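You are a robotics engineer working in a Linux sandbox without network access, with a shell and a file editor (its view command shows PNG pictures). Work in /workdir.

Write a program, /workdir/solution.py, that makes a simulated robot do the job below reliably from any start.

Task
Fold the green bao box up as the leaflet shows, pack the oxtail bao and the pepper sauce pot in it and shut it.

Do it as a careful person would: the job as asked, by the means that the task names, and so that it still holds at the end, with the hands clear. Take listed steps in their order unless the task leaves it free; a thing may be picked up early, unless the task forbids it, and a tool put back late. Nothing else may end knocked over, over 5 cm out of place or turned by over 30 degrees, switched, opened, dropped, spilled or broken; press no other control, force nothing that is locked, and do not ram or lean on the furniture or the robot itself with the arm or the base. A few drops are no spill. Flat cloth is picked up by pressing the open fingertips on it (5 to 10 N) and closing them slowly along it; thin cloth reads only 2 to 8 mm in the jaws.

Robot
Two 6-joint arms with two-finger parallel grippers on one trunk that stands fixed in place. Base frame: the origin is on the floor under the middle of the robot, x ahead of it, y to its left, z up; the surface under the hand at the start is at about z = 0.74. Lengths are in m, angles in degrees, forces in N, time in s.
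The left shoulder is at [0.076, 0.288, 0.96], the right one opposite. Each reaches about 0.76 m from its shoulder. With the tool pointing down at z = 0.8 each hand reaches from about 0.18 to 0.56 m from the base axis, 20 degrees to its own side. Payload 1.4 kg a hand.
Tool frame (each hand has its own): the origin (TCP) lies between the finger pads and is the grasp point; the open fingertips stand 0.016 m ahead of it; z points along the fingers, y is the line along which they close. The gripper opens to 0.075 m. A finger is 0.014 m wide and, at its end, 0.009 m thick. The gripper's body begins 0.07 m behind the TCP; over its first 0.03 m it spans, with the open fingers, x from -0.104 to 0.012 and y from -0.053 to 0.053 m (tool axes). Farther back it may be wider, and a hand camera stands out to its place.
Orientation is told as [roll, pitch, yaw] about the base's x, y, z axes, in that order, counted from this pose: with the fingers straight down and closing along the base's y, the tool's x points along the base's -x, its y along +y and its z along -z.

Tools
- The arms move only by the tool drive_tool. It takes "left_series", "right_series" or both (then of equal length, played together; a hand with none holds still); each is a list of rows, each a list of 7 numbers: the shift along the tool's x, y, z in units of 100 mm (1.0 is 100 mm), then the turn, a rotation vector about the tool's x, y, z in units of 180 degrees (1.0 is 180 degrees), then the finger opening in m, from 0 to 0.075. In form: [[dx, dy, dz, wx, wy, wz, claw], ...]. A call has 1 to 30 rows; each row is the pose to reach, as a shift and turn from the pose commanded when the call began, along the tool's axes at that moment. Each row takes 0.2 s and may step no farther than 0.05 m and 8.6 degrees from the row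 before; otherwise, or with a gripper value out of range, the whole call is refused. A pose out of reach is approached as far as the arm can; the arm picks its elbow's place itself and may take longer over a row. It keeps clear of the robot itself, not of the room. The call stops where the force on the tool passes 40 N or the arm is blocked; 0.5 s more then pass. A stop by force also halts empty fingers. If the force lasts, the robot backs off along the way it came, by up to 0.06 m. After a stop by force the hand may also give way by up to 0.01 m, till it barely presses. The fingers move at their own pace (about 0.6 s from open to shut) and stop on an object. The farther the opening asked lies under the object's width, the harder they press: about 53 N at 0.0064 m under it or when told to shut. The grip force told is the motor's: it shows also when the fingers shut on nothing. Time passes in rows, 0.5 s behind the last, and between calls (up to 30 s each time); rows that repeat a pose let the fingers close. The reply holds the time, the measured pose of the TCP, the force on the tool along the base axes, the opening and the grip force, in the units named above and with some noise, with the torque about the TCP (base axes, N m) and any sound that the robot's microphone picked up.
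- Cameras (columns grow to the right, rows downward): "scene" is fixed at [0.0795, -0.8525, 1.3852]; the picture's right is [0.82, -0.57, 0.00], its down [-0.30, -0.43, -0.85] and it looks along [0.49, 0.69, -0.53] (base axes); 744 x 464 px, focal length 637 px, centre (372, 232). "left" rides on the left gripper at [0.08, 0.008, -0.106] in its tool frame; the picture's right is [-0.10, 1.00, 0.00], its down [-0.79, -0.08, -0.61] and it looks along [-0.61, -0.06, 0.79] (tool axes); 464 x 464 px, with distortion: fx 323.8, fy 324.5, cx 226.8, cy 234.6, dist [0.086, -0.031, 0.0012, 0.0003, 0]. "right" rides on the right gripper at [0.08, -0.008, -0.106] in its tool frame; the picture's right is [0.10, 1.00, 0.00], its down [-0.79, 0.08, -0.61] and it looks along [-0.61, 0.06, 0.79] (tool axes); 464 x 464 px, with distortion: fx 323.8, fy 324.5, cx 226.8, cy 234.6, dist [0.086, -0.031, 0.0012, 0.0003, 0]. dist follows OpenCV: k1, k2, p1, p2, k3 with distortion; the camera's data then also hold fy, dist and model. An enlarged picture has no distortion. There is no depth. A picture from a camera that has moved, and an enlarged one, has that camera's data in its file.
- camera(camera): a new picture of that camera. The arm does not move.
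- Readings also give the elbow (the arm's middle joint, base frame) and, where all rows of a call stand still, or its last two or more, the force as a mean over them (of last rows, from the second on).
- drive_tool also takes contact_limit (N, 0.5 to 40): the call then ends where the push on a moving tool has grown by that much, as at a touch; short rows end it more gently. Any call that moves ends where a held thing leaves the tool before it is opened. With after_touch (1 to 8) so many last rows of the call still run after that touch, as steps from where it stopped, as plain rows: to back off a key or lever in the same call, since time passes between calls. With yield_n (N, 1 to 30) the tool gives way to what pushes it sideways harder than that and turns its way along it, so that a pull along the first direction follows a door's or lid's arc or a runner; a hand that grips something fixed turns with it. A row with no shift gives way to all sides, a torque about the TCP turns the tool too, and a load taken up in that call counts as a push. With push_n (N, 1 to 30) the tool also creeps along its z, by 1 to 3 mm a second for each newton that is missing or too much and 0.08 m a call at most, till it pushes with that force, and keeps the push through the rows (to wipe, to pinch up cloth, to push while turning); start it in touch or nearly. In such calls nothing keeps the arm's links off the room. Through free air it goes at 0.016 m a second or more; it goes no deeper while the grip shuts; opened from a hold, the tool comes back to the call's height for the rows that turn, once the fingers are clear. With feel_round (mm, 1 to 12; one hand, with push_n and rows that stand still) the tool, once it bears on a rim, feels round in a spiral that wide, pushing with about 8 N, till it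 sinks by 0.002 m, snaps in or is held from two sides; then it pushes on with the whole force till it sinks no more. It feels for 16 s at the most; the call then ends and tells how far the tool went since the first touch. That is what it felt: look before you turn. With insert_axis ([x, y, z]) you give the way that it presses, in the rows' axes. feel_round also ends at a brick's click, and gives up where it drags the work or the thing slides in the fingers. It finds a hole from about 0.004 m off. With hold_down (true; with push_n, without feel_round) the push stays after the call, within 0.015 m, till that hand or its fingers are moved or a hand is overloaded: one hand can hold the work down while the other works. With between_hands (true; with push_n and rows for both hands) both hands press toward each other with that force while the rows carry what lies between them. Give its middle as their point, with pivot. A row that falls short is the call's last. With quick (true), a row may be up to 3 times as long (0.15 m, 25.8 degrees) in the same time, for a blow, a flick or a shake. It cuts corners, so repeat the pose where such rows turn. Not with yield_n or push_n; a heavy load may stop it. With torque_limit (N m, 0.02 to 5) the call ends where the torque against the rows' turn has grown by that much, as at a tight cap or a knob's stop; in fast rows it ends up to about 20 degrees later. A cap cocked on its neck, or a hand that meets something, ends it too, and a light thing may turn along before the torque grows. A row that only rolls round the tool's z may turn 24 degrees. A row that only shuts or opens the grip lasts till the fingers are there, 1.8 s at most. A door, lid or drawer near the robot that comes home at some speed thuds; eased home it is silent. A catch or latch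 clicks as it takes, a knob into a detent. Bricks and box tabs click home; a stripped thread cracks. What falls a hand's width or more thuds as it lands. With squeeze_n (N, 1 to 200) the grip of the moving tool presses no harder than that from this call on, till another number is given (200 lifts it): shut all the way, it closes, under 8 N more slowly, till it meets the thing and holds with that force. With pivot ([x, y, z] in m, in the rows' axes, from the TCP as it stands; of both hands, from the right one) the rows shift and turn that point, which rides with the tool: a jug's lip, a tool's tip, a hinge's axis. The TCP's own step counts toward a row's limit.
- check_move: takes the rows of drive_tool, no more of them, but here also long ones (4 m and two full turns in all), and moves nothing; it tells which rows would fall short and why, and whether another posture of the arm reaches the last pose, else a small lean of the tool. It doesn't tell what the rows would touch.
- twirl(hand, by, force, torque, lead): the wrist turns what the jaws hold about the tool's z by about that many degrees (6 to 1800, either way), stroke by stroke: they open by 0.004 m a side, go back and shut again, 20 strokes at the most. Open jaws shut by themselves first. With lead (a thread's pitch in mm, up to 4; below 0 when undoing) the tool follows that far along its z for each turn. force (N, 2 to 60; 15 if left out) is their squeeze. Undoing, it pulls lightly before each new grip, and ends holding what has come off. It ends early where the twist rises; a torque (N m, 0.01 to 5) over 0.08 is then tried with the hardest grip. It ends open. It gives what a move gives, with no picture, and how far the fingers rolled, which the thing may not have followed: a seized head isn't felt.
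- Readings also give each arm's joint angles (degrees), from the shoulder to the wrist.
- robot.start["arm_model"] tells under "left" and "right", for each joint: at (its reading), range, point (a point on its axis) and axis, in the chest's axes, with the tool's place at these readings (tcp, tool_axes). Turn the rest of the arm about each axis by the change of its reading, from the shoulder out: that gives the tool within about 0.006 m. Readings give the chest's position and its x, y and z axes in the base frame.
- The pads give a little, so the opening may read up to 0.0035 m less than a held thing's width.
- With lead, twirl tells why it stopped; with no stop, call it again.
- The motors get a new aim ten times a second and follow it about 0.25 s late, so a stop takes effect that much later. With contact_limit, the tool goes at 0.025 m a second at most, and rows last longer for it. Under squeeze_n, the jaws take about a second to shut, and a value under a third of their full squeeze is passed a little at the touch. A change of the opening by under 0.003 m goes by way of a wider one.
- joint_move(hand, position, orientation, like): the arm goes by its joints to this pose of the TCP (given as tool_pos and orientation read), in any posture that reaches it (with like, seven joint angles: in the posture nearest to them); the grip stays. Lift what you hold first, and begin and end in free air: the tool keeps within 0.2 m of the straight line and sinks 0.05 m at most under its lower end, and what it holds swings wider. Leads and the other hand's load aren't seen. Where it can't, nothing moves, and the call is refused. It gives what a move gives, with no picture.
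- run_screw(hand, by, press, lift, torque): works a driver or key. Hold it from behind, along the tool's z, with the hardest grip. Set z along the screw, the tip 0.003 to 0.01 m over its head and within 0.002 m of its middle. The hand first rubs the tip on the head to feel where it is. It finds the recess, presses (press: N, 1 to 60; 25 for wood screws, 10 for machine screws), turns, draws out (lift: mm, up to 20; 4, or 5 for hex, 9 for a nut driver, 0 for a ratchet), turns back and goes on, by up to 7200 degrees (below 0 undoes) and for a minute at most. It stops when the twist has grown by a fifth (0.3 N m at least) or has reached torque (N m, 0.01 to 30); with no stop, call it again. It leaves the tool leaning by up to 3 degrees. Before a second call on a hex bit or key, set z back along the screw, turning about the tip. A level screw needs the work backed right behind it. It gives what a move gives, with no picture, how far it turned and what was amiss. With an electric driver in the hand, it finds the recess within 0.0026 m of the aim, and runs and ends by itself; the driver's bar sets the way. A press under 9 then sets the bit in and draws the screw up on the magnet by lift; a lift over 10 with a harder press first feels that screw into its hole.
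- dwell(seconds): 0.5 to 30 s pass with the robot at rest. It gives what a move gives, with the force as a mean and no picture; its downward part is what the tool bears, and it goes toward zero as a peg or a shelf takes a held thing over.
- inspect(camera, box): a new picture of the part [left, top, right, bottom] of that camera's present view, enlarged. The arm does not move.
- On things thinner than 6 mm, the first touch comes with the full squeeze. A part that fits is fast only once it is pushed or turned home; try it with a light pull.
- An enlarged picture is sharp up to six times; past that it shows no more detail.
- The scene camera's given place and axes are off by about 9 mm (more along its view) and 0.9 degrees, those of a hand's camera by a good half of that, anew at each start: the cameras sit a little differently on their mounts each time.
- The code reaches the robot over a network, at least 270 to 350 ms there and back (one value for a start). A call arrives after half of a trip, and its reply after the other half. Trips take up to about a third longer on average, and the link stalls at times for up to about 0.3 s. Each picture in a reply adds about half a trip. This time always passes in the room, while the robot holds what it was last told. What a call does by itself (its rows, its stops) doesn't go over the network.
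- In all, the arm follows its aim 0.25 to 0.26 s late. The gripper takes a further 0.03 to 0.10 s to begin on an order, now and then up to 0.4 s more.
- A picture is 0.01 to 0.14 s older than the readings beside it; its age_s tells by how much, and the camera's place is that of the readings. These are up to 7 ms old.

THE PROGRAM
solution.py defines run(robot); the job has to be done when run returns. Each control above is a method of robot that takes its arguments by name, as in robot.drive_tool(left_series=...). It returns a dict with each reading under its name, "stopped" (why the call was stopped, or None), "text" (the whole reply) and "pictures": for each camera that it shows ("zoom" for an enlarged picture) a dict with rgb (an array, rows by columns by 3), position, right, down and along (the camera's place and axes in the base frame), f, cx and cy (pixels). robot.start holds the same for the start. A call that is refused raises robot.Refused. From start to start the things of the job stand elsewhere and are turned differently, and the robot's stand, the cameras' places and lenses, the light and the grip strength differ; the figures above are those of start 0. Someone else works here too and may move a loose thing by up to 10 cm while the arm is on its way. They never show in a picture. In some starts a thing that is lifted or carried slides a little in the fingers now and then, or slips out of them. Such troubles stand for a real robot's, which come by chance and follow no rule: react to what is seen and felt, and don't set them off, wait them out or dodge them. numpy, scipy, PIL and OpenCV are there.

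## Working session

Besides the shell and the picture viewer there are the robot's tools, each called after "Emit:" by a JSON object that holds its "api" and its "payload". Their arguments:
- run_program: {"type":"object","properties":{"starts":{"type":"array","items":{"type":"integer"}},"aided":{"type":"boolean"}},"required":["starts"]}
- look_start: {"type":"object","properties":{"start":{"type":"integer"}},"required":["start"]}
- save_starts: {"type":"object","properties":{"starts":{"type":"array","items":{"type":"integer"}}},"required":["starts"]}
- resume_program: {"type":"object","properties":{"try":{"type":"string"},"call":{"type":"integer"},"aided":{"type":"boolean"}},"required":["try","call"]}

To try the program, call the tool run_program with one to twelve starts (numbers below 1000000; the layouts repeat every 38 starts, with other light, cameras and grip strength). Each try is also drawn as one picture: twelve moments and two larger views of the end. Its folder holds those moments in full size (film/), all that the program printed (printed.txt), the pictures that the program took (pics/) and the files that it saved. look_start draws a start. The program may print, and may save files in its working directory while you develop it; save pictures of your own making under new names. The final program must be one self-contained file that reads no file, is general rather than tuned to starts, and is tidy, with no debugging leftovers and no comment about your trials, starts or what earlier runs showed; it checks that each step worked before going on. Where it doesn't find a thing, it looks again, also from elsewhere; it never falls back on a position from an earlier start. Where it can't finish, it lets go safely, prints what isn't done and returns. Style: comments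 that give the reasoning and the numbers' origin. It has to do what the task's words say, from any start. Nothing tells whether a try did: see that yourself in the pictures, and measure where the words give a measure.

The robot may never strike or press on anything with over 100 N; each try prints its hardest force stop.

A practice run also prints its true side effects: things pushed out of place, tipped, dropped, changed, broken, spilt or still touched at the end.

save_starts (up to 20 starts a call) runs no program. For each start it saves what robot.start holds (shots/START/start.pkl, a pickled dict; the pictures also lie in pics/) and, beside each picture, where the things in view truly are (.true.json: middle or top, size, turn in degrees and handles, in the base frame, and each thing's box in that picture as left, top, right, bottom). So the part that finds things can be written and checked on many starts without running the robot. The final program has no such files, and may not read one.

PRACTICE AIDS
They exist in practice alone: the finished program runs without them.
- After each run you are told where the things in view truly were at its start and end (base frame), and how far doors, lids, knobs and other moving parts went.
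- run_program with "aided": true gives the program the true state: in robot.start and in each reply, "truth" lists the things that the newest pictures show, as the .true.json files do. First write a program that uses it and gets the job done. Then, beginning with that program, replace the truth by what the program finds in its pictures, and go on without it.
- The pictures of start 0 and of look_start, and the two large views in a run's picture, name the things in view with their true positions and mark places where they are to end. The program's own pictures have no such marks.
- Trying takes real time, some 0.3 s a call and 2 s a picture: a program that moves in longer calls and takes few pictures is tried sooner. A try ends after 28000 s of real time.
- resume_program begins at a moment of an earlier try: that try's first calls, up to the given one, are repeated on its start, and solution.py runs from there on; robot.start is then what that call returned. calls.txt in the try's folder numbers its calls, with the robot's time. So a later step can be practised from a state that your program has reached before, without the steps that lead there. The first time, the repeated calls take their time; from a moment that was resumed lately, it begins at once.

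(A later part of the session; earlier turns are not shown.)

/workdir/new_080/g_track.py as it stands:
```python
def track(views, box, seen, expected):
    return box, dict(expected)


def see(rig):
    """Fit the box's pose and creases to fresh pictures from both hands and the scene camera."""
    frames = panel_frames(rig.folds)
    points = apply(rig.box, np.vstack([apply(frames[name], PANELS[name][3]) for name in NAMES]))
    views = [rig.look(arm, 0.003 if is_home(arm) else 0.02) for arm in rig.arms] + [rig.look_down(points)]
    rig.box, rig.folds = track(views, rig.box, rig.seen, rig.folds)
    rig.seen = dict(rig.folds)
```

```bash
cd /workdir && cat new/d_arm.py new/e_hands.py
```

```text
# ---------------------------------------------------------------- the arms

TIP, THICK, HALF = 0.016, 0.009, 0.007     # a fingertip: ahead of the TCP, its thickness, half its width
OPEN = 0.075
FULL = 200                                 # the squeeze_n that lifts the limit on the grip
STIFFNESS = np.array([80, 80, 80, 12, 12, 10.0])                # N m per radian, from pressing on the table
FRICTION = np.radians([0.17, 0.33, 0.30, 0.20, 0.25, 0.25])     # how far a moving joint trails in free air
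BALL = 1.1 * np.r_[np.eye(3), -np.eye(3), corners(*[(-0.58, 0.58)] * 3)]


def read_pose(reply, side):
    R = Rotation.from_euler("xyz", reply[side + "_orientation"], degrees=True).as_matrix()
    return pose(R @ DOWN, reply[side + "_tool_pos"])


def row_to(T, grip, command):
    D = inv(command) @ T
    return np.r_[D[:3, 3] * 10, rotvec(D[:3, :3]) / np.pi, np.clip(grip, 0, OPEN)].tolist()


class Aim:
    """A true tool pose, with the opening and a force that the tool's point `at` is to exert there."""

    def __init__(self, target, grip=None, push=(0, 0, 0), at=(0, 0, TIP)):
        self.target, self.grip, self.push, self.at = target, grip, np.array(push, float), at


class Arm:
    """One arm: its kinematics, and how its true pose differs from the pose that it reads."""

    def __init__(self, start, side):
        model = start["arm_model"][side]
        self.side, self.sign = side, 1 if side == "left" else -1
        self.used = [i for i, (low, high) in enumerate(model["range"]) if high > low]
        chest = pose(np.array(start["chest axes"], float).T, start["chest position"])
        self.zero = np.radians(model["at"])[self.used]
        self.limits = np.radians(model["range"])[self.used]
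        self.points = apply(chest, np.array(model["point"])[self.used])
        self.axes = np.array([unit(chest[:3, :3] @ model["axis"][i]) for i in self.used])
        axes = Rotation.from_matrix(np.array(model["tool_axes"], float).T).as_matrix()
        self.tool = chest @ pose(axes, model["tcp"])
        self.mount = self.told_mount = inv(read_pose(start, side)) @ told_camera(start["pictures"][side])
        self.error = np.zeros((3, 6))      # of each joint: offset, give under load, play
        self.sag = np.zeros(6)             # what weight leaves between command and reading
        self.way = np.zeros(6)             # the way that each joint last went, from -1 to 1
        self.update(start)
        self.command, self.grip = self.read, min(self.width, OPEN)
        self.lost = False                  # after a stop the command is only roughly known

    def update(self, reply):
        self.read = read_pose(reply, self.side)
        self.q = np.radians(reply[self.side + "_joint angles"])[self.used]
        self.width = reply[self.side + "_grip_width"]
        self.force = np.linalg.norm(reply[self.side + "_force"])

    def forward(self, q):
        """The tool's pose, and each joint's point and axis, at joint angles q."""
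        R, t = np.eye(3), np.zeros(3)
        points, axes = np.empty((6, 3)), np.empty((6, 3))
        for j, (p, a, angle) in enumerate(zip(self.points, self.axes, q - self.zero)):
            points[j], axes[j] = R @ p + t, R @ a
            R = R @ rot(a * angle)
            t = points[j] - R @ p
        return pose(R, t) @ self.tool, points, axes

    def inverse(self, target, seed):
        q = np.array(seed, float)
        for _ in range(40):
            T, points, axes = self.forward(q)
            miss = np.r_[target[:3, 3] - T[:3, 3], rotvec(target[:3, :3] @ T[:3, :3].T)]
            if np.abs(miss).max() < 1e-4:
                break
            J = np.vstack([np.cross(axes, T[:3, 3] - points).T, axes.T])
            step = np.linalg.solve(J.T @ J + 1e-5 * np.eye(6), J.T @ miss)
            q += step * min(1.0, 0.4 / np.abs(step).max())
        astray = np.abs(q - np.clip(q, *self.limits.T)).max() > 0.2       # into a posture that the arm lacks
        return self.inverse(target, self.zero) if astray and seed is not self.zero else q

    def within_limits(self, q, at):
        """Joint angles near q that the arm can take: the point `at` stays, the tool leans instead."""
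        low, high = (self.limits + np.radians([2.5, -2.5])).T
        target = self.forward(q)[0]
        for _ in range(8 if ((q < low) | (q > high)).any() else 0):
            q = np.clip(q, low, high)
            free = (q > low) & (q < high)
            T, points, axes = self.forward(q)
            miss = np.r_[apply(target, at) - apply(T, at), 0.02 * rotvec(target[:3, :3] @ T[:3, :3].T)]
            J = np.vstack([np.cross(axes, apply(T, at) - points).T, 0.02 * axes.T]) * free
            q = q + np.linalg.solve(J.T @ J + 1e-6 * np.eye(6), J.T @ miss)
        return q

    def margin(self, target):
        """How many degrees the tightest joint has left at this pose; below 0 it is out of reach."""
        q = self.inverse(target, self.zero)
        if gap(self.forward(q)[0], target)[0] > 0.001:
            return -90.0
        return np.degrees(min((q - self.limits[:, 0]).min(), (self.limits[:, 1] - q).min()))

    def loads(self, q):
        """What each kind of joint error scales with: 1, gravity's torque, and its sign."""
        T, p, axes = self.forward(q)
        middles = np.array([p[1], (p[1] + p[2]) / 2, (p[2] + p[3]) / 2, (p[3] + p[4]) / 2, p[5],
                            apply(T, [-0.04, 0, -0.09])])
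        weights = np.outer([0, 1.4, 1.0, 0.45, 0.4, 0.7], -9.81 * UP)      # rough masses of the links
        moments = np.cumsum(np.cross(middles, weights)[::-1], 0)[::-1]
        torque = ((moments - np.cross(p, np.cumsum(weights[::-1], 0)[::-1])) * axes).sum(1)
        return np.array([np.ones(6), torque / 5, np.tanh(torque / 0.1)])

    def correction(self, q):
        """The motion that takes the pose as read to the true pose."""
        return self.forward(q + (self.error * self.loads(q)).sum(0))[0] @ inv(self.forward(q)[0])

    @property
    def pose(self):
        return self.correction(self.q) @ self.read

    def hulls(self):
        """Convex parts that cover the fingers, the gripper, its motor and camera, and the links."""
        half = self.width / 2
        parts = [np.r_[corners((-HALF, HALF), (s * half, s * (half + THICK)), [TIP]),
                       corners((-0.074, HALF), (s * half, s * (half + 0.022)), [-0.058])] for s in (1, -1)]
        parts += [corners((-0.104, 0.012), (-0.06, 0.06), (-0.09, -0.058)),
                  corners((-0.075, -0.013), (-0.031, 0.031), (-0.2, -0.09)),
                  corners((-0.02, 0.102), (-0.022, 0.022), (-0.128, -0.092))]
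        T, joints = self.pose, self.forward(self.q)[1]
        chain = np.r_[joints[1:5], [apply(T, [-0.044, 0, -0.19])]]
        return [apply(T, part) for part in parts] + [
            np.r_[a + radius * BALL, b + radius * BALL]
            for a, b, radius in zip(chain, chain[1:], (0.05, 0.075, 0.05, 0.045))]

    def commands(self, aims):
        """The (pose, opening) to command for each aim: soft joints need a lead to move and to push."""
        q, last, grip, result = self.inverse(self.read, self.q), self.pose, self.grip, []
        for aim in aims:
            for share in (0.75, 1.0):
                before = q
                for _ in range(2):
                    q = self.inverse(inv(self.correction(q)) @ blend(last, aim.target, share), q)
                self.way = np.clip(self.way + (q - before) / FRICTION, -1, 1)
            q = self.within_limits(q, aim.at)
            T, points, axes = self.forward(q)
            lead = np.cross(axes, apply(T, aim.at) - points) @ aim.push / STIFFNESS
            last, grip = aim.target, grip if aim.grip is None else aim.grip
            led = np.clip(q + lead + self.sag + self.way * FRICTION, *(self.limits + np.radians([1, -1])).T)
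            result.append((self.forward(led)[0], grip))
        return result


class Rig:
    """Both arms, moved by true poses in the base frame, and what is known of the box."""

    def __init__(self, robot):
        self.robot = robot
        self.left, self.right = self.arms = [Arm(robot.start, side) for side in SIDES]
        self.scene_fix = np.eye(4)         # the motion that takes the scene camera as told to its true pose
        self.scene_play = 0.015            # in radians, until it is calibrated
        self.box = self.place = None       # where the box is, and where it belongs for the present step
        self.folds = dict.fromkeys(CREASES, 0.0)       # the creases' angles as the steps expect them
        self.seen = dict(self.folds)                   # and as they were last seen
        self.clicks = 0                                # of tabs going home
        self.locked = set()                            # the sides whose tabs have clicked

    def other(self, arm):
        return self.right if arm is self.left else self.left

    def note(self, reply):
        self.clicks += str(reply.get("heard", "")).count("click")
        for arm in self.arms:
            arm.update(reply)
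        return reply

    def play(self, paths, step=0.03, hold=0, carrying=False, **options):
        """Run {arm: [(commanded pose, opening), ...]} in rows of `step` and 8 degrees at the most."""
        rows = [{arm: (arm.command, arm.grip) for arm in paths}]
        for k in range(max(map(len, paths.values()))):
            last, aims = rows[-1], {arm: path[min(k, len(path) - 1)] for arm, path in paths.items()}
            spans = [np.array(gap(last[arm][0], aims[arm][0])) / [step, 8] for arm in paths]
            count = max(1, int(np.ceil(np.max(spans) - 1e-6)))
            rows += [{arm: (blend(last[arm][0], T, s), last[arm][1] + s * (grip - last[arm][1]))
                      for arm, (T, grip) in aims.items()} for s in np.arange(1, count + 1) / count]
        rows = rows[1:] + rows[-1:] * hold
        while rows:
            series = {arm.side + "_series": [row_to(*row[arm], arm.command) for row in rows[:30]] for arm in paths}
            reply = self.note(self.robot.drive_tool(**series, **options))
            why = reply["stopped"]
            stop = re.search(r"in row (\d+)", why or "")
            played = min(int(stop[1]) if stop else 30, len(rows))
            for arm in paths:
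                arm.command, arm.grip = rows[played - 1][arm]
                arm.lost |= f"{arm.side} hand out of reach" in reply["text"]
            rows = rows[played:]
            if why:       # a stop makes the measured pose the commanded one, of both hands
                resume = {arm: [(arm.command, arm.grip)] for arm in self.arms}
                for arm in self.arms:
                    arm.command, arm.lost = arm.read, True
                # Card that slides out from between the fingers ends a call too, and does no harm.
                if carrying or "left the tool" not in why:
                    raise Stopped(why)
                self.play(resume, carrying=True)

    def move(self, paths, **options):
        """Like play, with a true pose or an Aim, or a list of them, for each arm."""
        paths = {arm: path if isinstance(path, list) else [path] for arm, path in paths.items()}
        self.play({arm: arm.commands([p if isinstance(p, Aim) else Aim(p) for p in path])
                   for arm, path in paths.items()}, **options)

    def settle(self, paths, **options):
        """Move through free air, and learn from what the soft joints left short."""
        self.move(paths, hold=1, **options)
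        for arm, path in paths.items():
            end = path[-1] if isinstance(path, list) else path
            target = end.target if isinstance(end, Aim) else end
            rest = arm.inverse(arm.read, arm.q) + arm.way * FRICTION
            if arm.lost or gap(arm.pose, target)[0] > 0.015:
                arm.command, arm.lost = arm.forward(rest + arm.sag)[0], False
                self.move({arm: end}, hold=1)
            else:
                arm.sag += 0.3 * (np.clip(arm.inverse(arm.command, arm.q) - rest, -0.012, 0.012) - arm.sag)
            if gap(arm.pose, target)[0] > 0.02:
                raise Stopped("a pose was out of reach")

    def swing(self, targets):
        """A long way through free air, with open jaws: even in the joints, it meets none of their ends."""
        paths = {}
        for arm, target in targets.items():
            way = np.linspace(arm.q, arm.inverse(inv(arm.correction(arm.q)) @ target, arm.zero), 5)[1:-1]
            paths[arm] = [Aim(T, OPEN) for T in [arm.correction(q) @ arm.forward(q)[0] for q in way] + [target]]
        self.settle(paths, step=0.045, squeeze_n=FULL)

    def reaches(self, arm, poses):
        """Whether the robot itself leaves room for the hand to go through these poses."""
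        rows = [row_to(inv(arm.correction(arm.q)) @ T, OPEN, arm.command) for T in poses]
        return "fall short" not in self.robot.check_move(**{arm.side + "_series": rows})["text"]

    def hulls(self):
        return self.left.hulls() + self.right.hulls()

    def look(self, arm, play=0.005):
        """The view of a hand's camera."""
        picture = self.robot.camera(camera=arm.side)["pictures"][arm.side]
        arm.read = told_camera(picture) @ inv(arm.told_mount)
        return View(picture, arm.pose @ arm.mount, self.hulls(), play)

    def look_down(self, points=None):
        """The scene camera's view, enlarged on these points if they are given and in it."""
        whole = self.robot.start["pictures"]["scene"]
        if points is not None:
            Q = apply(inv(self.scene_fix @ told_camera(whole)), points)
            uv = Q[:, :2] / Q[:, 2:] * whole["f"] + [whole["cx"], whole["cy"]]
            low, high = (np.clip(v, 0, whole["rgb"].shape[1::-1]) for v in (uv.min(0) - 25, uv.max(0) + 25))
        if points is None or (high - low).min() < 60:
            picture = self.robot.camera(camera="scene")["pictures"]["scene"]
        else:
            picture = self.robot.inspect(camera="scene", box=np.r_[low, high].round().tolist())["pictures"]["zoom"]
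        return View(picture, self.scene_fix @ told_camera(picture), self.hulls(), self.scene_play)
# ---------------------------------------------------------------- hand poses
# A hand's angles are (yaw, pitch, roll) as the right hand has them; the left one mirrors them. A pitch
# below 0 leans the hand toward its camera, which keeps the gripper's body off what lies ahead of it.

def hand_axes(arm, yaw, pitch, roll, lean=0.0):
    return ry(-lean) @ rz(-arm.sign * yaw) @ ry(pitch) @ rx(-arm.sign * roll) @ DOWN


def hand_at(arm, tip, angles):
    """The tool pose that puts the middle between the fingertips on a point."""
    R = hand_axes(arm, *angles)
    return pose(R, np.asarray(tip, float) - TIP * R[:, 2])


def touch(rig, arm, point, toward, angles, push=(0, 0, 0), width=0.0, finger=0):
    """The aim that puts a fingertip's foremost corner, seen along `toward`, on a point of the box's frame."""
    R = hand_axes(arm, *angles)
    middle = np.array([0, finger * (width + THICK) / 2, TIP])
    half = np.array([HALF, THICK / 2 if finger else THICK + width / 2, 0])
    at = middle + half * np.clip(R.T @ toward / 0.15, -1, 1)
    return Aim(rig.box @ pose(R, point - R @ at), width, rig.box[:3, :3] @ push, at)


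def press(rig, arm, folds, name, point, angles, force=0.0, **more):
    """The aim that pushes on a point of a panel's outer face while the creases have these angles."""
    frame = panel_frames(folds)[name]
    more.setdefault("push", force * frame[:3, 2])
    return touch(rig, arm, apply(frame, [*point, -CARD / 2]), frame[:3, 2], angles, **more)


def moved(rig, arm, aim, x, outward, z):
    """An aim shifted along the box's axes, without its push."""
    return Aim(pose(None, rig.box[:3, :3] @ [x, arm.sign * outward, z]) @ aim.target, aim.grip)


def beside(arm):
    """From here a hand reaches all its work in a straight line, and sees the box between its fingers."""
    return hand_at(arm, (0.39, arm.sign * 0.22, TABLE + 0.17), (90, -28, 0))


def is_home(arm):
    return gap(arm.pose, beside(arm))[0] < 0.015


def home(rig, *arms):
    away = [arm for arm in arms or rig.arms if not is_home(arm) or arm.grip < OPEN]
    if away:
        rig.settle({arm: [beside(arm)] + [Aim(beside(arm), OPEN)] * 2 for arm in away},
                   step=0.045, squeeze_n=FULL)


def retreat(rig, tries=3):
    """After a stop: take the load off, let go, and draw each hand back along its fingers and up."""
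    try:
        for arm in rig.arms:
            if not is_home(arm):
                T, grip = arm.pose, min(arm.width + 0.015, OPEN)
                back = pose(None, 0.02 * UP - 0.06 * T[:3, 2]) @ T
                high = pose(None, max(TABLE + 0.14 - back[2, 3], 0) * UP) @ back
                rig.move({arm: [Aim(T), Aim(T, grip), Aim(T), Aim(T), back, high]}, step=0.02, squeeze_n=FULL)
        home(rig)
    except Stopped:
        if tries == 1:
            raise
        retreat(rig, tries - 1)
```

```bash
cd /workdir && cat new/f_survey.py new/g_track.py
```

```text
# ---------------------------------------------------------------- calibration on the flat blank

# Fingertip places round the blank's middle (x, outward, height) and angles, like those of the work.
SURVEY = [(-0.03, 0.10, 0.12, 0, 0, 15), (-0.03, 0.06, 0.11, 50, 0, 0), (-0.01, 0.07, 0.09, 90, -15, -10),
          (0.03, 0.05, 0.10, 90, -20, 25), (-0.03, 0.0, 0.10, 40, -15, 25), (-0.03, 0.02, 0.10, 0, -25, 0),
          (0.01, 0.02, 0.12, 0, -5, 40), (-0.03, 0.10, 0.10, -45, 0, 0), (0.03, 0.10, 0.08, 0, 10, 20)]
FLAT_CORNERS = corners((-0.125, 0.295), (-0.23, 0.23), [0])


def aside(arm):
    return hand_at(arm, (0.15, arm.sign * 0.53, TABLE + 0.19), (-30, 0, 0))


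def lookout(arm, y, yaw=0):
    """As high as the wrist lets a hand look down from, `y` to its own side."""
    return hand_at(arm, (0.29, arm.sign * y, TABLE + 0.205), (yaw, 2, 0))


def find_tip(light, guess):
    """The pixel of a fingertip's end, in a picture in which the finger is the darkest thing."""
    x0, y0 = np.round(guess).astype(int) - 36
    patch = cv2.resize(light[y0:y0 + 72, x0:x0 + 72], None, fx=4, fy=4, interpolation=cv2.INTER_CUBIC)
    level = 0.5 * (np.percentile(patch, 4) + np.percentile(patch[:100], 20))
    labels = cv2.connectedComponents((patch < level).astype(np.uint8))[1]
    foot = labels[-1][labels[-1] > 0]
    if not len(foot):
        return np.full(2, np.nan)
    rows, columns = np.nonzero(labels == np.bincount(foot).argmax())
    top = rows.min()
    if top == 0:
        return np.full(2, np.nan)
    return np.array([x0 + (columns[np.abs(rows - top - 10) <= 4].mean() + 0.5) / 4, y0 + top / 4]) - 0.5


class Shot:
    """A hand's picture of the flat blank: the camera's pose in the blank's frame, and the arm's readings."""

    def __init__(self, arm, view, box, weight):
        self.arm, self.view, self.camera, self.weight = arm, view, inv(box) @ view.camera, weight
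        self.q, self.width, self.loads = arm.q, arm.width, arm.loads(arm.q)
        self.tool = inv(arm.forward(arm.q)[0]) @ arm.read


def calibrate(rig, surveys):
    """Fit the joints' errors, the cameras' mounts and the blank's places to [(blank's pose, shots), ...].

    Gives the last place of the blank and the share of its shots that the fit explains.
    """
    fingers = []
    for arm in rig.arms:
        own = [shot for _, shots in surveys for shot in shots if shot.arm is arm]
        if len(own) > 4:       # the fingers stand still in the pictures while all else moves
            ends = corners([0.006], np.array([-1, 1]) * (own[-1].width / 2 + 0.001), [0.0142])
            light = np.median([shot.view.light for shot in own], 0).astype(np.float32)
            tips = [find_tip(light, guess) for guess in own[0].view.pixels(ends, arm.told_mount)]
            fingers.append((arm, own[0].view, ends, np.array(tips)))
    # How far each unknown may be off: the mount, then each joint's offset, give and play.
    spread = np.r_[[0.005] * 3, [0.01] * 3, np.radians([0.7, 0.7, 0.7, 2, 1, 2]),
                   np.radians([1e-3, 0.3, 1, 1, 1, 1e-3]), np.radians([1e-3, 0.3, 0.1, 0.25, 0.25, 0.25])]
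    spread = np.r_[spread, spread, [0.02, 0.02, 0.05] * len(surveys)]

    def unpack(x):
        for arm, own in zip(rig.arms, x[:48].reshape(2, -1)):
            arm.mount, arm.error = arm.told_mount @ pose(rot(own[3:6]), own[:3]), own[6:].reshape(3, 6)
        return [lying(box[0, 3] + dx, box[1, 3] + dy, heading(box) + np.degrees(turn))
                for (box, _), (dx, dy, turn) in zip(surveys, x[48:].reshape(-1, 3))]

    def misses(x):
        places, result = unpack(x), [x / spread]
        for arm, view, ends, tips in fingers:
            result.append(np.nan_to_num(view.pixels(ends, arm.mount) - tips).ravel() / 0.4)
        for place, (_, shots) in zip(places, surveys):
            for shot in shots:
                T = shot.arm.forward(shot.q + (shot.arm.error * shot.loads).sum(0))[0] @ shot.tool
                shown = place @ shot.camera @ inv(shot.arm.mount)
                result.append(shot.weight * np.r_[(shown[:3, 3] - T[:3, 3]) / 0.0007,
                                                  rotvec(shown[:3, :3] @ T[:3, :3].T) / 0.003])
        return np.concatenate(result)

    fit = least_squares(misses, np.zeros(len(spread)), x_scale=spread, loss="soft_l1", f_scale=2, max_nfev=8)
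    fit = least_squares(misses, fit.x, x_scale=spread, loss="cauchy", f_scale=2.5, max_nfev=6)
    last = fit.fun[-6 * len(surveys[-1][1]):].reshape(-1, 6)
    return unpack(fit.x)[-1], np.mean(np.abs(last).max(1) < 6)


def align(view, box, turns):
    """Set a view's camera to the pose from which it sees the flat blank at `box`; tells whether that fits."""
    view.camera = box @ inv(find_blank(view, turns)[0]) @ view.camera
    return fit_camera(view, box) > 120        # of some 450 points on the outline


def locate_blank(rig):
    """The flat blank's pose to a few centimetres, from the scene camera or else from a hand's."""
    for arm in [None] + rig.arms:
        if arm:
            rig.swing({arm: lookout(arm, 0.06)})
        box, share = find_blank(rig.look(arm) if arm else rig.look_down(), range(-180, 180, 4))
        if arm:
            rig.swing({arm: aside(arm)})
        if share > 0.7:
            return box
    raise Failure("the flat blank was not found")


def survey_shots(rig, arm, box, first):
    """One hand's shots of the flat blank. The first time, a shot from high up gives a rough calibration."""
    shots = []
    middle = np.array([max(box[0, 3], 0.36), arm.sign * max(arm.sign * box[1, 3], -0.09), TABLE])      # in reach
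    poses = [(hand_at(arm, middle + [x, arm.sign * y, z], angles), 1) for x, y, z, *angles in SURVEY]
    if first:
        rig.swing({arm: lookout(arm, max(arm.sign * box[1, 3] + 0.06, 0))})
        view = rig.look(arm)
        if align(view, box, heading(box) + np.arange(-12, 13, 3)):
            shots.append(Shot(arm, view, box, 1))
            box = calibrate(rig, [(box, shots)])[0]
    else:
        poses.append((beside(arm), 2))       # the box is looked at from there
    for target, weight in poses:
        if arm.margin(target) > 4:
            rig.swing({arm: target})
            view = rig.look(arm)
            if fit_camera(view, box) > 60:
                shots.append(Shot(arm, view, box, weight))
    rig.swing({arm: aside(arm)})
    return shots


def survey(rig, earlier=()):
    """Calibrate both arms and the scene camera on the flat blank, which must lie still meanwhile."""
    rig.swing({arm: aside(arm) for arm in rig.arms})
    for _ in range(3):
        box = locate_blank(rig)

        def scene_in_blank():
            view = rig.look_down(apply(box, FLAT_CORNERS))
            told = inv(rig.scene_fix) @ view.camera
            fits = align(view, box, heading(box) + np.arange(-12, 13, 3))
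            return inv(box) @ view.camera @ inv(told) if fits else None

        before = scene_in_blank()
        shots = [survey_shots(rig, arm, box, not earlier) for arm in rig.arms]
        after = scene_in_blank()
        shifted = before is not None and (after is None or gap(inv(before), inv(after))[0] > 0.004)
        if shifted or min(map(len, shots)) < 5:
            continue
        rig.box, explained = calibrate(rig, [*earlier, (box, shots[0] + shots[1])])
        if explained > 0.8:
            if after is not None:
                rig.scene_fix, rig.scene_play = rig.box @ after, 0.0007
            return [*earlier, (rig.box, shots[0] + shots[1])]
    raise Failure("the arms could not be calibrated on the blank")
# ---------------------------------------------------------------- following the box in pictures
# A state is the box's x, y (mm) and heading, then the creases' angles. The 5 mm strip on top of a side
# wall is too narrow to be seen by itself, so its angle counts with the inner wall's.

FREE = [name for name in CREASES if not name.endswith("top")]
SLOT = {name: 3 + number for number, name in enumerate(FREE)}
SCANS = [{"back": range(0, 101, 7)}, {"front": range(0, 101, 7)},
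         {"lid": range(-15, 91, 15), "tuck": (0, 45, 70, 90)}]
for side_ in SIDES:
    SCANS += [{side_ + " outer": range(0, 91, 18), side_ + " inner": (0, 30, 70, 112, 150, 180)}]
    SCANS += [{side_ + part: range(0, 113, 8)} for part in (" back ear", " front ear", " wing")]


def to_state(box, folds):
    return np.array([*box[:2, 3] * 1000, heading(box)] + [
        folds[name] + (folds[name[:-5] + "top"] if name.endswith("inner") else 0) for name in FREE])


def from_state(state):
    folds = dict(zip(FREE, state[3:]))
    for side in SIDES:
        outer = np.clip(folds[side + " outer"], -2, 91)
        curl = min(folds[side + " inner"], 180 if outer > 70 else 130)      # only the tabs hold it right round
        top = np.interp(curl, (0, 30, 112, 180), (0, 6, 39, 87))       # its share, as the wall comes to rest
        folds.update({side + " outer": outer, side + " top": top, side + " inner": curl - top})
        for ear in (side + " back ear", side + " front ear"):
            if outer > 25:         # the ears are then shut in
                folds[ear] = np.clip(folds[ear], 75 + outer / 6, 105 - outer / 6)
    return lying(*state[:2] / 1000, state[2]), folds


class Shape:
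    """The card in a state: its panels' frames and its rims, in the base frame."""

    def __init__(self, state):
        box, folds = from_state(state)
        self.frames = box @ np.array(list(panel_frames(folds).values()))
        turns, shifts = self.frames[RIMS.panel, :3, :3], self.frames[RIMS.panel, :3, 3]
        self.point = np.einsum("nij,nj->ni", turns, RIMS.point) + shifts
        self.along, self.normal = np.einsum("nij,nj->ni", turns, RIMS.along), turns[:, :, 2]
        # A cut edge always shows, a crease only as far as it is bent.
        self.shows = np.r_[1, np.clip(np.abs([folds[name] for name in CREASES]) / 90, 0, 0.6)][RIMS.crease]

    def facing(self, eye):
        """The rims of the faces that are turned to an eye."""
        return self.point + CARD / 2 * np.sign(((eye - self.point) * self.normal).sum(1))[:, None] * self.normal

    def in_sight(self, eye):
        """Which rim points no panel hides from an eye."""
        flat = (np.vstack([self.point, eye]) - self.frames[:, None, :3, 3]) @ self.frames[:, :3, :3]
        panel, rim = np.nonzero(flat[:, :-1, 2] * np.sign(flat[:, -1:, 2]) < -0.001)
        point, eye = flat[panel, rim], flat[panel, -1]
        pierced = point + (eye - point) * point[:, 2:] / (point[:, 2:] - eye[:, 2:])
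        return np.bincount(rim[panel_at(pierced) == panel], minlength=len(self.point)) == 0


class Evidence:
    """What a view says of a shape: where there is card, and where there are edges of each direction."""

    def __init__(self, view, box):
        self.view, self.eye, self.told = view, view.camera[:3, 3], view.camera
        self.mm = 1000 * np.linalg.norm(self.eye - box[:3, 3]) / view.f[0]       # a pixel's size at the box
        self.card = cv2.resize(np.where(view.blocked, 0, 2 * view.card - 1).astype(np.float32),
                               None, fx=0.5, fy=0.5, interpolation=cv2.INTER_AREA)
        self.logs = cv2.GaussianBlur(np.log(view.rgb + 15), (0, 0), 0.7)
        down, right = np.gradient(self.logs, axis=(0, 1))
        slopes = [np.linalg.norm(right * np.cos(a) + down * np.sin(a), axis=2) for a in np.arange(8) * np.pi / 8]
        self.edges = []
        for k in range(8):       # grain and shadows change by under 0.04 a pixel
            edge = np.clip((slopes[k] - 1.2 * slopes[k - 4] - 0.03) / 0.08, 0, 1) * ~view.blocked
            self.edges.append(cv2.GaussianBlur(cv2.dilate(edge, np.ones((5, 5))), (0, 0), 1.5))
        self.edges = np.array(self.edges)

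    def rims(self, shape):
        """Of the rim points that this view shows: their numbers, pixels, normals and weights in mm."""
        uv = self.view.pixels(shape.point)
        normals, length = image_normals(uv, self.view.pixels(shape.point + shape.along))
        shown = shape.in_sight(self.eye) & (sample(self.view.blocked, uv[None], 1.0)[0] == 0) & (shape.shows > 0.1)
        weight = np.minimum(length * self.mm, 8) * shape.shows
        return np.flatnonzero(shown), uv[shown], normals[shown], weight[shown]

    def area(self, shape, green=1.0):
        """The mm2 of green that a shape covers, at the given worth, less the mm2 of all else."""
        mask = np.zeros(self.card.shape, np.uint8)
        for frame, (*_, outline) in zip(shape.frames, PANELS.values()):
            cv2.fillPoly(mask, [((self.view.pixels(apply(frame, outline)) - 0.5) * 8).astype(np.int32)], 1, shift=4)
        return np.minimum(self.card[mask > 0], green).sum() * (2 * self.mm) ** 2

    def score(self, shape):
        """In mm of rim: an edge that is there gains 0.7, one that is not loses 0.3.

        Green counts for little, since a glossy table mirrors the card.
        """
        _, uv, normals, weight = self.rims(shape)
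        direction = np.round(np.arctan2(normals[:, 1], normals[:, 0]) * 8 / np.pi).astype(int) % 8
        column, row = np.round(uv).astype(int).T
        return weight @ (self.edges[direction, row, column] - 0.3) + self.area(shape, 0.15) / 10


def refine(evidence, state, reaches=(7, 4, 2.5)):
    """Gauss-Newton from the rims to the nearest edges; each camera may turn within its play.

    Gives the state and the share of the visible rim that lies on an edge.
    """
    spread = np.r_[5, 5, 3, [8] * len(FREE), np.repeat([e.view.play for e in evidence], 3)]
    x = first = np.r_[state, np.zeros(3 * len(evidence))]
    count = len(state)

    def pixels(x):
        shape = Shape(x[:count])
        return [e.view.pixels(shape.facing(e.eye), e.told @ pose(rot(turn)))
                for e, turn in zip(evidence, x[count:].reshape(-1, 3))]

    for reach in reaches:
        now, shape, rows = pixels(x), Shape(x[:count]), []
        nudged = [pixels(x + step) for step in np.diag(spread / 50)]
        for k, e in enumerate(evidence):
            shown, _, normals, weight = e.rims(shape)
            if len(shown):
                uv = now[k][shown]
                offset, step = find_edges(e.view, uv, normals, reach, lambda line: np.linalg.norm(
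                    sample(e.logs, line + normals[:, None]) - sample(e.logs, line - normals[:, None]), axis=2))
                slopes = np.array([((other[k][shown] - uv) * normals).sum(1) * 50 for other in nudged]).T
                rows.append(np.c_[slopes, offset, weight, np.clip((step - 0.06) / 0.15, 0, 1)])
        if not rows:
            return state, 0.0
        rows = np.vstack(rows)
        J, (offset, weight, strength), change = rows[:, :-3], rows[:, -3:].T, np.zeros(len(x))
        for _ in range(6):       # 10 mm of rim count as one measurement, good to a pixel
            w = weight / 10 * strength / (1 + ((offset - J @ change) / (reach / 3)) ** 2)
            change = np.linalg.solve((J.T * w) @ J + np.eye(len(x)), (J.T * w) @ offset - (x - first) / spread)
        x = x + change * spread
    for e, turn in zip(evidence, x[count:].reshape(-1, 3)):
        e.view.camera = e.told @ pose(rot(turn))
    return x[:count], np.average(strength * (np.abs(offset - J @ change) < 1.5), weights=weight)


def track(views, box, seen, expected):
    """The box's pose and creases that explain the views best, and how well they do (0 to 1)."""
    evidence = [Evidence(view, box) for view in views]
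    guesses = np.array([to_state(box, expected), to_state(box, seen)])

    def score(state):       # a crease leaves both of its guesses only for good reasons
        shape, off = Shape(state), np.abs(state - guesses)[:, 3:]
        doubt = np.minimum(np.minimum(off[0], off[1] + 3), 30 + 0.2 * off[0]).sum()
        return sum(e.score(shape) for e in evidence) - 1.5 * doubt

    def overlap(state):     # coarse, but it leads to a box that has been moved far
        return sum(e.area(Shape(state)) for e in evidence)

    def climb(state, slots, sizes, score=score):
        best = score(state)
        for size in sizes:
            for _ in range(8):
                before = best
                for step in np.eye(len(state))[slots] * np.r_[1, 1, 0.5, [1] * len(FREE)] * size:
                    for trial in (state + step, state - step):
                        value = score(trial)
                        if value > best:
                            best, state = value, trial
                            break
                if best == before:
                    break
        return state

    starts = [*guesses, *(climb(guess, [0, 1, 2], (40, 15, 6), overlap) for guess in guesses)]
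    state = max((climb(start, [0, 1, 2], (12, 4)) for start in starts), key=score)
    for _ in range(3):
        before = state
        for scan in SCANS:
            slots = [SLOT[name] for name in scan]
            trials = np.tile(state, (np.prod([len(angles) for angles in scan.values()]), 1))
            trials[:, slots] = list(product(*scan.values()))
            state = max([climb(start, slots, (4,)) for start in (state, max(trials, key=score))], key=score)
        state, quality = refine(evidence, climb(state, [0, 1, 2], (4,)))
        if np.abs(state - before).max() < 10:
            break
    return *from_state(state), quality


def see(rig):
    """Fit the box's pose and creases to fresh pictures from the scene camera and the hands that are free."""
    free = [arm for arm in rig.arms if is_home(arm)]
    frames = panel_frames(rig.folds)
    points = apply(rig.box, np.vstack([apply(frames[name], PANELS[name][3]) for name in NAMES]))
    views = [rig.look(arm, 0.003) for arm in free] + [rig.look_down(points)]
    box, folds, quality = track(views, rig.box, rig.seen, rig.folds)
    if quality < 0.6 or gap(box, rig.box)[0] > 0.04:       # a good fit has 0.7 to 0.95 of its rim on edges
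        for arm in free:
            rig.settle({arm: pose(None, 0.07 * UP) @ beside(arm)})
            views.append(rig.look(arm))
            home(rig, arm)
        box, folds, quality = track(views + [rig.look_down()], box, rig.seen, rig.folds)
        if quality < 0.4:
            raise Failure("the box was not recognised")
    rig.box, rig.folds, rig.seen = box, folds, dict(folds)
```

```bash
cd /workdir && cat new/h_place.py new/i_walls.py
```

```text
# ---------------------------------------------------------------- doing, checking and repeating

# The back wall is folded with the lid turned to the left, clear of the leaflet and in the left wrist's
# range. All else is done square to the robot, as near as the trunk lets a leaning hand come.
BACK_PLACE, MAIN_PLACE = lying(0.378, 0.015, 15), lying(0.405, 0, 0)


def attempt(rig, step, *arguments):
    """Run a step, bring both hands home however it ends, and look at the result."""
    try:
        step(rig, *arguments)
        home(rig)
    except Stopped:
        retreat(rig)
    see(rig)


def in_place(rig, slack=1.0):
    dx, dy = rig.box[:2, 3] - rig.place[:2, 3]
    return max(abs(dx) / 0.008, abs(dy) / 0.015, abs(heading(rig.box) - heading(rig.place)) / 3) < slack


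def bring_to_place(rig, slack=1.0):
    for _ in range(8):
        if in_place(rig, slack) or rig.folds["lid"] > 15:       # a lid that is partly down bars the front wall
            return
        flaps_flat = max(rig.folds[side + " outer"] + rig.folds[side + " inner"] for side in SIDES) < 25
        attempt(rig, drag if flaps_flat else slide)
        slack = min(slack, 1.3)
    if not in_place(rig, 2):
        raise Failure("the box could not be moved to where the hands reach it")


def repeat(rig, what, done, step, *arguments, tries=4):
    """Attempt a step until a look shows it done; the box is put back first if it has strayed."""
    for _ in range(tries):
        if not done():
            bring_to_place(rig, 2)
            attempt(rig, step, *arguments)
    if not done():
        raise Failure(what)


# ---------------------------------------------------------------- moving the box

def next_stroke(rig):
    """Where one drag is to bring the blank. The leaflet stands at the far right, so a lid that points
    to the right is swung round farther to the left."""
    turn, goal = heading(rig.box), rig.place
    if turn < -8 and rig.folds["back"] < 20:
        goal = lying(0.36, 0.12, min(turn + (30 if rig.box[1, 3] > 0.07 else 10), 10))
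    return lying(*goal[:2, 3], turn + np.clip(heading(goal) - turn, -30, 30))


def finger_spot(rig, arm, goal):
    """The point of the flat card, farthest to the hand's side, that stays over the table and in reach."""
    flat = [number for number, name in enumerate(NAMES)
            if rig.folds["back"] + rig.folds["left wing"] < 10 or name.endswith(("inner", "top", "outer"))]
    cells = np.argwhere(~grown(~np.isin(RASTER, flat), 22)[::5, ::5])
    spots = np.c_[cells * 0.005 - 0.32, np.zeros(len(cells))]
    ends = np.array([apply(T, spots) for T in (rig.box, goal)])
    stretch = np.linalg.norm((ends - arm.points[1])[..., :2], axis=2).max(0)
    awkward = np.maximum(0.33 - ends[..., 0].min(0), 0) + np.maximum(stretch - 0.44, 0)
    return spots[np.argmax(arm.sign * ends[..., 1].mean(0) - 10 * awkward - 0.1 * np.abs(spots[:, 0]))]


def drag(rig, force=9):
    """Slide the blank under a fingertip of each hand; one alone could not turn it."""
    goal = blend(rig.box, next_stroke(rig), 1.25)       # the card creeps back under the fingers
    spots = {arm: finger_spot(rig, arm, goal) for arm in rig.arms}

    def aim(arm, point, height=0.0, push=(0, 0, 0)):
        return Aim(hand_at(arm, point + height * UP, (0, -5, 5)), 0.0, push)

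    def tips():
        return {arm: np.r_[apply(arm.pose, [0, 0, TIP])[:2], rig.box[2, 3]] for arm in spots}

    here = {arm: apply(rig.box, spot) for arm, spot in spots.items()}
    rig.settle({arm: [aim(arm, p, 0.1), aim(arm, p, 0.012)] for arm, p in here.items()}, squeeze_n=FULL)
    rig.move({arm: [aim(arm, p), aim(arm, p, 0, -force * UP)] for arm, p in here.items()}, step=0.008, hold=1)
    ends = {arm: apply(goal @ inv(rig.box), p) for arm, p in tips().items()}
    for friction in (0.5, 0.55, 0.65, 0.75):
        here = tips()
        way = {arm: np.linalg.norm(ends[arm] - p) for arm, p in here.items()}
        if max(way.values()) < 0.006:
            break
        push = {arm: force * (friction * (ends[arm] - p) / max(way[arm], 0.006) - UP) for arm, p in here.items()}
        rig.move({arm: [aim(arm, p, 0, push[arm]), aim(arm, ends[arm], 0, push[arm])] for arm, p in here.items()},
                 step=0.01, hold=1)
    rig.box = blend(rig.box, goal, 0.8)
    rig.move({arm: [aim(arm, p, 0, -2 * UP), aim(arm, p, 0.012), aim(arm, p, 0.1)] for arm, p in tips().items()})


def on_front_wall(rig, arm, angle, grip, back=0.0, force=0, y=0.063):
    """The aim that has the front wall's upper part between the fingers, drawn back along them."""
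    spot = apply(panel_frames({"front": angle})["front"], [-0.111, arm.sign * y, 0])
    R = ry(angle - 90) @ hand_axes(arm, 90, -37, 0)
    return Aim(rig.box @ pose(R, spot - back * R[:, 2]), grip, -force * UP, (0, 0, 0))


def grip_front(rig, arm, force, y=0.063):
    angle = rig.folds["front"]
    rig.settle({arm: [on_front_wall(rig, arm, angle, 0.035, back, y=y) for back in (0.09, 0.045)]}, squeeze_n=FULL)
    rig.move({arm: on_front_wall(rig, arm, angle, 0.035, y=y)}, step=0.015)
    rig.move({arm: on_front_wall(rig, arm, angle, 0.0, y=y)}, hold=3)
    check_pinch(arm)
    rig.move({arm: on_front_wall(rig, arm, angle, 0.0, 0, force, y)}, step=0.012)


def release_front(rig, arm, angle, y=0.063):
    rig.move({arm: [on_front_wall(rig, arm, angle, grip, back, y=y)
                    for grip, back in [(0, 0)] + [(0.035, 0)] * 3 + [(0.035, 0.09)]]})


def check_pinch(arm):
    if arm.width < 0.0005:       # card reads about 1.1 mm, empty fingers 0.2 at the most
        raise Stopped("the fingers missed the card")


def slide(rig):
    """Slide the standing box by its front wall."""
    arm = rig.right if rig.box[1, 3] < 0.03 else rig.left
    grip_front(rig, arm, 1, 0.045)
    rig.box = rig.place
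    rig.move({arm: on_front_wall(rig, arm, rig.folds["front"], 0.0, 0, 1, 0.045)}, step=0.008, hold=2)
    release_front(rig, arm, rig.folds["front"], 0.045)
# ---------------------------------------------------------------- front and back walls
# Points on panels are given where they lie on the flat blank.

def hold(rig, arm, x, y, width, angles, high=0.1):
    """Press on the card with 20 N, half of what stops a move; gives the way back up."""
    def aim(z, force=0):
        return touch(rig, arm, [x, y, z], -UP, angles, -force * UP, width)

    rig.settle({arm: [aim(high), aim(0.012)]}, squeeze_n=FULL)
    rig.move({arm: [aim(-0.003), aim(0.001, 20)]}, step=0.01, hold=1)
    return [aim(0.001), aim(0.012), aim(high)]


def hook(rig, arm, hinge, out, length, top, angles, force):
    """Catch a flat flap's edge on a fingertip's corner and carry it up round its crease.

    `hinge` is a point of the crease and `out` the way from there to the edge. The finger lands on the
    table just beyond the edge and pushes toward the crease; the edge stays caught by that push.
    """
    out = np.array(out, float)

    def aim(angle, radius=length, z=0.0, push=0, down=0):
        along = out * np.cos(np.radians(angle)) + UP * np.sin(np.radians(angle))
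        return touch(rig, arm, hinge + along * radius + UP * z, -out - UP, angles,
                     -unit(along + out) * push - UP * down)

    rig.move({arm: aim(0, length + 0.003, 0.09)})
    for beyond in length + np.array([0.003, 0.006, 0.002, 0.009]):
        rig.settle({arm: [aim(0, beyond, 0.04), aim(0, beyond, 0.007)]}, squeeze_n=FULL)
        rig.move({arm: [aim(0, beyond, -0.001), aim(0, beyond, -0.001, 0, 4)]}, step=0.005, hold=1)
        rig.move({arm: aim(0, length, -0.001, force + 2, 4)}, step=0.008, hold=1)
        rig.move({arm: [aim(angle, push=force) for angle in (6, 12)]}, hold=1)
        if abs((apply(inv(rig.box) @ arm.pose, aim(0).at) - hinge) @ out - length) < 0.014:
            break
        rig.move({arm: pose(None, 0.02 * UP) @ arm.pose})       # it rode over the edge
    else:
        raise Stopped("the edge was not caught")
    rig.move({arm: [aim(angle, push=force) for angle in steps(12, top)[1:]]}, hold=1)
    rig.move({arm: [aim(top, length + 0.015), aim(top * 0.6, length + 0.025)]}, hold=1)


def crack_wing(rig):
    """Bend the lid's left wing up a little, so that it can be pinched."""
    up = hold(rig, rig.right, 0.108, -0.02, 0.0, (90, -33, 0))
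    hook(rig, rig.left, np.array([0.18, 0.0825, 0]), (0, 1, 0), 0.0583, 50, (0, -5, -5), 4)
    rig.folds["left wing"] = 24
    rig.move({rig.left: touch(rig, rig.left, [0.15, 0.18, 0.1], -UP, (0, -5, 0)), rig.right: up})


def raise_back(rig):
    """Lift lid and back wall by the wing, then bend the wing flat again: the sides need its room."""
    if rig.folds["back"] < 35 and rig.folds["left wing"] < 15:
        return crack_wing(rig)
    arm, back, wing, lid = rig.left, rig.folds["back"], rig.folds["left wing"], rig.folds["lid"]

    def aim(back, wing, grip=None, out=0.048, twist=None):
        frame = panel_frames({"back": back, "lid": lid, "left wing": wing})["left wing"]
        if twist is None:          # keeps the wrist within its range as the lid comes up
            twist = np.interp(back, (0, 30, 60, 90, 115), (0, 5, 22, 42, 50))
        return Aim(rig.box @ frame @ pose(hand_axes(arm, twist, 0, 90), (0.186, 0.0825 + out, 0)), grip)

    up = hold(rig, rig.right, -0.04, -0.06, 0.0, (90, -38, -20))
    rig.settle({arm: [aim(back, max(45, wing + 10), 0.02, 0.11), aim(back, wing + 4, 0.02, 0.09)]})
    rig.move({arm: aim(back, wing + 7)}, step=0.012)
    rig.move({arm: aim(back, wing + 7, 0.0)}, hold=5, squeeze_n=35)
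    check_pinch(arm)
    for key in ((30, 30), (60, 28), (90, 25), (115, 25)):
        if key[0] > back:
            rig.move({arm: aim(*key)}, step=0.015, hold=1)
    for *key, twist in ((90, 10, 48), (88, -15, 48), (86, -40, 48), (80, -6, 40), (60, 0, 28)):
        rig.move({arm: aim(*key, twist=twist)}, step=0.015, hold=1)
    rig.move({arm: aim(60, 0, 0.03, twist=28)}, hold=2, squeeze_n=FULL)
    rig.move({arm: aim(60, 5, out=0.1, twist=28)})
    rig.folds.update({"back": 50, "left wing": -3})
    rig.move({rig.right: up})


# The back wall's angle -> the finger's distance from the crease, and the hand's angles.
BACK_KEYS = [(45, 0.085, 0, 0, 76), (65, 0.065, 10, 20, 62), (85, 0.058, 20, 15, 60),
             (100, 0.055, 25, 5, 60), (120, 0.052, 28, -5, 55), (145, 0.052, 25, -20, 45)]


def overfold_back(rig):
    """Push the back wall over until its ears meet the flaps; it then stays at about 84 degrees."""
    arm = rig.left

    def aim(angle, y=0.066, force=0.0):
        radius, *angles = keyed(BACK_KEYS, angle)
        return press(rig, arm, {"back": angle}, "back", (0.056 + radius, y), angles, force)

    first = min(rig.folds["back"], 75) - 10
    rig.move({arm: moved(rig, arm, aim(first, 0.175), 0.03, 0.03, 0)})
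    up = hold(rig, rig.right, 0.0, -0.2, OPEN, (90, -38, 0))
    rig.settle({arm: aim(first, 0.175)})
    rig.move({arm: aim(first)})
    rig.move({arm: [aim(a, force=np.interp(a, (100, 152), (1, 7))) for a in steps(first, 152)]}, hold=25)
    rig.move({arm: [aim(angle) for angle in steps(152, 68)]})
    rig.folds["back"] = 84
    rig.move({arm: aim(68, 0.19), rig.right: up})


def raise_front(rig):
    up = hold(rig, rig.left, -0.010, 0.03, 0.045, (90, -42, -4), 0.13)
    hook(rig, rig.right, np.array([-0.056, -0.04, 0]), (-1, 0, 0), 0.0663, 70, (90, -22, 6), 6)
    rig.folds["front"] = 38
    rig.move({rig.right: touch(rig, rig.right, [-0.125, -0.08, 0.09], -UP, (90, -22, 0))})
    rig.move({rig.left: up})


def overfold_front(rig):
    """As the back wall. The holder stands on the side flap, since the wall comes down over the floor."""
    if rig.folds["front"] < 24:
        return raise_front(rig)
    arm = rig.right

    def aim(angle, force=0.0):
        angles = (90, -15, np.interp(angle, (15, 60, 150), (-15, -12, -8)))
        return press(rig, arm, {"front": angle}, "front", (-0.106, -0.04), angles, force)

    first = min(rig.folds["front"], 70) - 12
    up = hold(rig, rig.left, 0.0, 0.2, OPEN, (90, -38, 0), 0.13)
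    rig.settle({arm: [touch(rig, arm, [-0.127, -0.05, z], [1, 0, 0], (90, -20, -5)) for z in (0.1, 0.02)]})
    rig.move({arm: [aim(a, np.interp(a, (100, 150), (1, 6))) for a in steps(first, 150)]}, hold=25)
    rig.move({arm: [aim(angle) for angle in steps(150, 68)]})
    rig.folds["front"] = 85
    rig.move({arm: touch(rig, arm, [-0.1, -0.06, 0.12], -UP, (90, -15, 0)), rig.left: up})


# ---------------------------------------------------------------- ears

def on_ear(rig, arm, wall, lean, angle, height, radius, angles, force, **more):
    name = f"{arm.side} {wall} ear"
    point = ((0.056 + height) * (1 if wall == "back" else -1), arm.sign * (0.0886 + radius))
    return press(rig, arm, {wall: lean, name: angle}, name, point, angles, force, **more)


def fold_back_ear(rig, arm):
    """No one posture follows the ear all the way: a level hand starts it, a leaning one finishes it."""
    name, back = arm.side + " back ear", rig.folds["back"]

    def start(angle, force=0.0):
        angles = keyed([(0, 0, 0, 64), (90, 10, -4, 70)], angle)
        return on_ear(rig, arm, "back", back, angle, 0.032, 0.040, angles, force)

    def finish(angle, force=0.0):
        angles = keyed([(45, 90, -38, -18, 14), (110, 90, -36, -14, 10), (160, 90, -28, -20, 10)], angle)
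        lean = np.interp(angle, (105, 160), (back, min(back, 62)))      # nothing holds the wall; it yields
        height = np.interp(angle, (60, 130), (0.034, 0.028))
        return on_ear(rig, arm, "back", lean, angle, height, 0.036, angles, force)

    if rig.folds[name] < 42:
        rig.settle({arm: [moved(rig, arm, start(-20), 0, 0.07, 0.03), moved(rig, arm, start(-20), 0, 0.035, 0)]})
        rig.move({arm: start(-20)})
        rig.move({arm: [start(angle, 0.5) for angle in steps(-20, 92, 12)]}, hold=1)
        rig.folds[name] = 50
        rig.move({arm: [start(70), moved(rig, arm, start(45), 0, 0.02, 0),
                        moved(rig, arm, start(45), -0.01, 0.07, 0.03)]})
    rig.settle({arm: [moved(rig, arm, finish(25), -0.02, 0.06, 0.03), moved(rig, arm, finish(25), 0, 0.02, 0)]})
    for first, last in ((25, 110), (110, 160)):
        rig.move({arm: [finish(angle, 0.5) for angle in steps(first, last, 12)]}, hold=2)
    rig.move({arm: [finish(angle) for angle in steps(160, 70, 15)] + [moved(rig, arm, finish(70), -0.01, 0.05, 0.02)]})
    rig.folds.update({name: 88, "back": min(back, 62)})


def fold_front_ear(rig, arm):
    """The far finger sweeps the ear in; closing the hand takes it on toward the wall."""
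    def aim(angle, force=0.0):
        width = np.interp(angle, (30, 75, 110, 145, 163), (0.0, 0.055, 0.050, 0.027, 0.012))
        return on_ear(rig, arm, "front", rig.folds["front"], angle, 0.032, np.interp(angle, (40, 90), (0.040, 0.033)),
                      (90, -48, 0), force, width=width, finger=arm.sign)

    rig.settle({arm: [moved(rig, arm, aim(-18), 0.02, 0.06, 0.05), moved(rig, arm, aim(-18), 0, 0.04, 0)]})
    rig.move({arm: aim(-18)})
    for first, last in ((-18, 110), (110, 163)):
        rig.move({arm: [aim(angle, 0.5) for angle in steps(first, last, 12)]}, hold=2)
    rig.move({arm: [aim(angle) for angle in steps(163, 80, 15)] + [moved(rig, arm, aim(80), 0, 0.05, 0.04)]})
    rig.folds[arm.side + " front ear"] = 89


EAR_IN = 82        # an ear that stands out farther jams the side wall


def fold_ears(rig, arm):
    """Both ears of one side, the back one first, while the other hand holds the box by its front wall."""
    holder = rig.other(arm)
    grip_front(rig, holder, 18)
    see(rig)
    for wall, fold in (("back", fold_back_ear), ("front", fold_front_ear)):
        for _ in range(2):
            if rig.folds[f"{arm.side} {wall} ear"] < EAR_IN:
                fold(rig, arm)
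                home(rig, arm)
                see(rig)
    rig.move({holder: on_front_wall(rig, holder, 93, 0.0, 0, 8)}, hold=2)      # leaves the wall upright
    rig.folds["front"] = 85
    release_front(rig, holder, 90)
```

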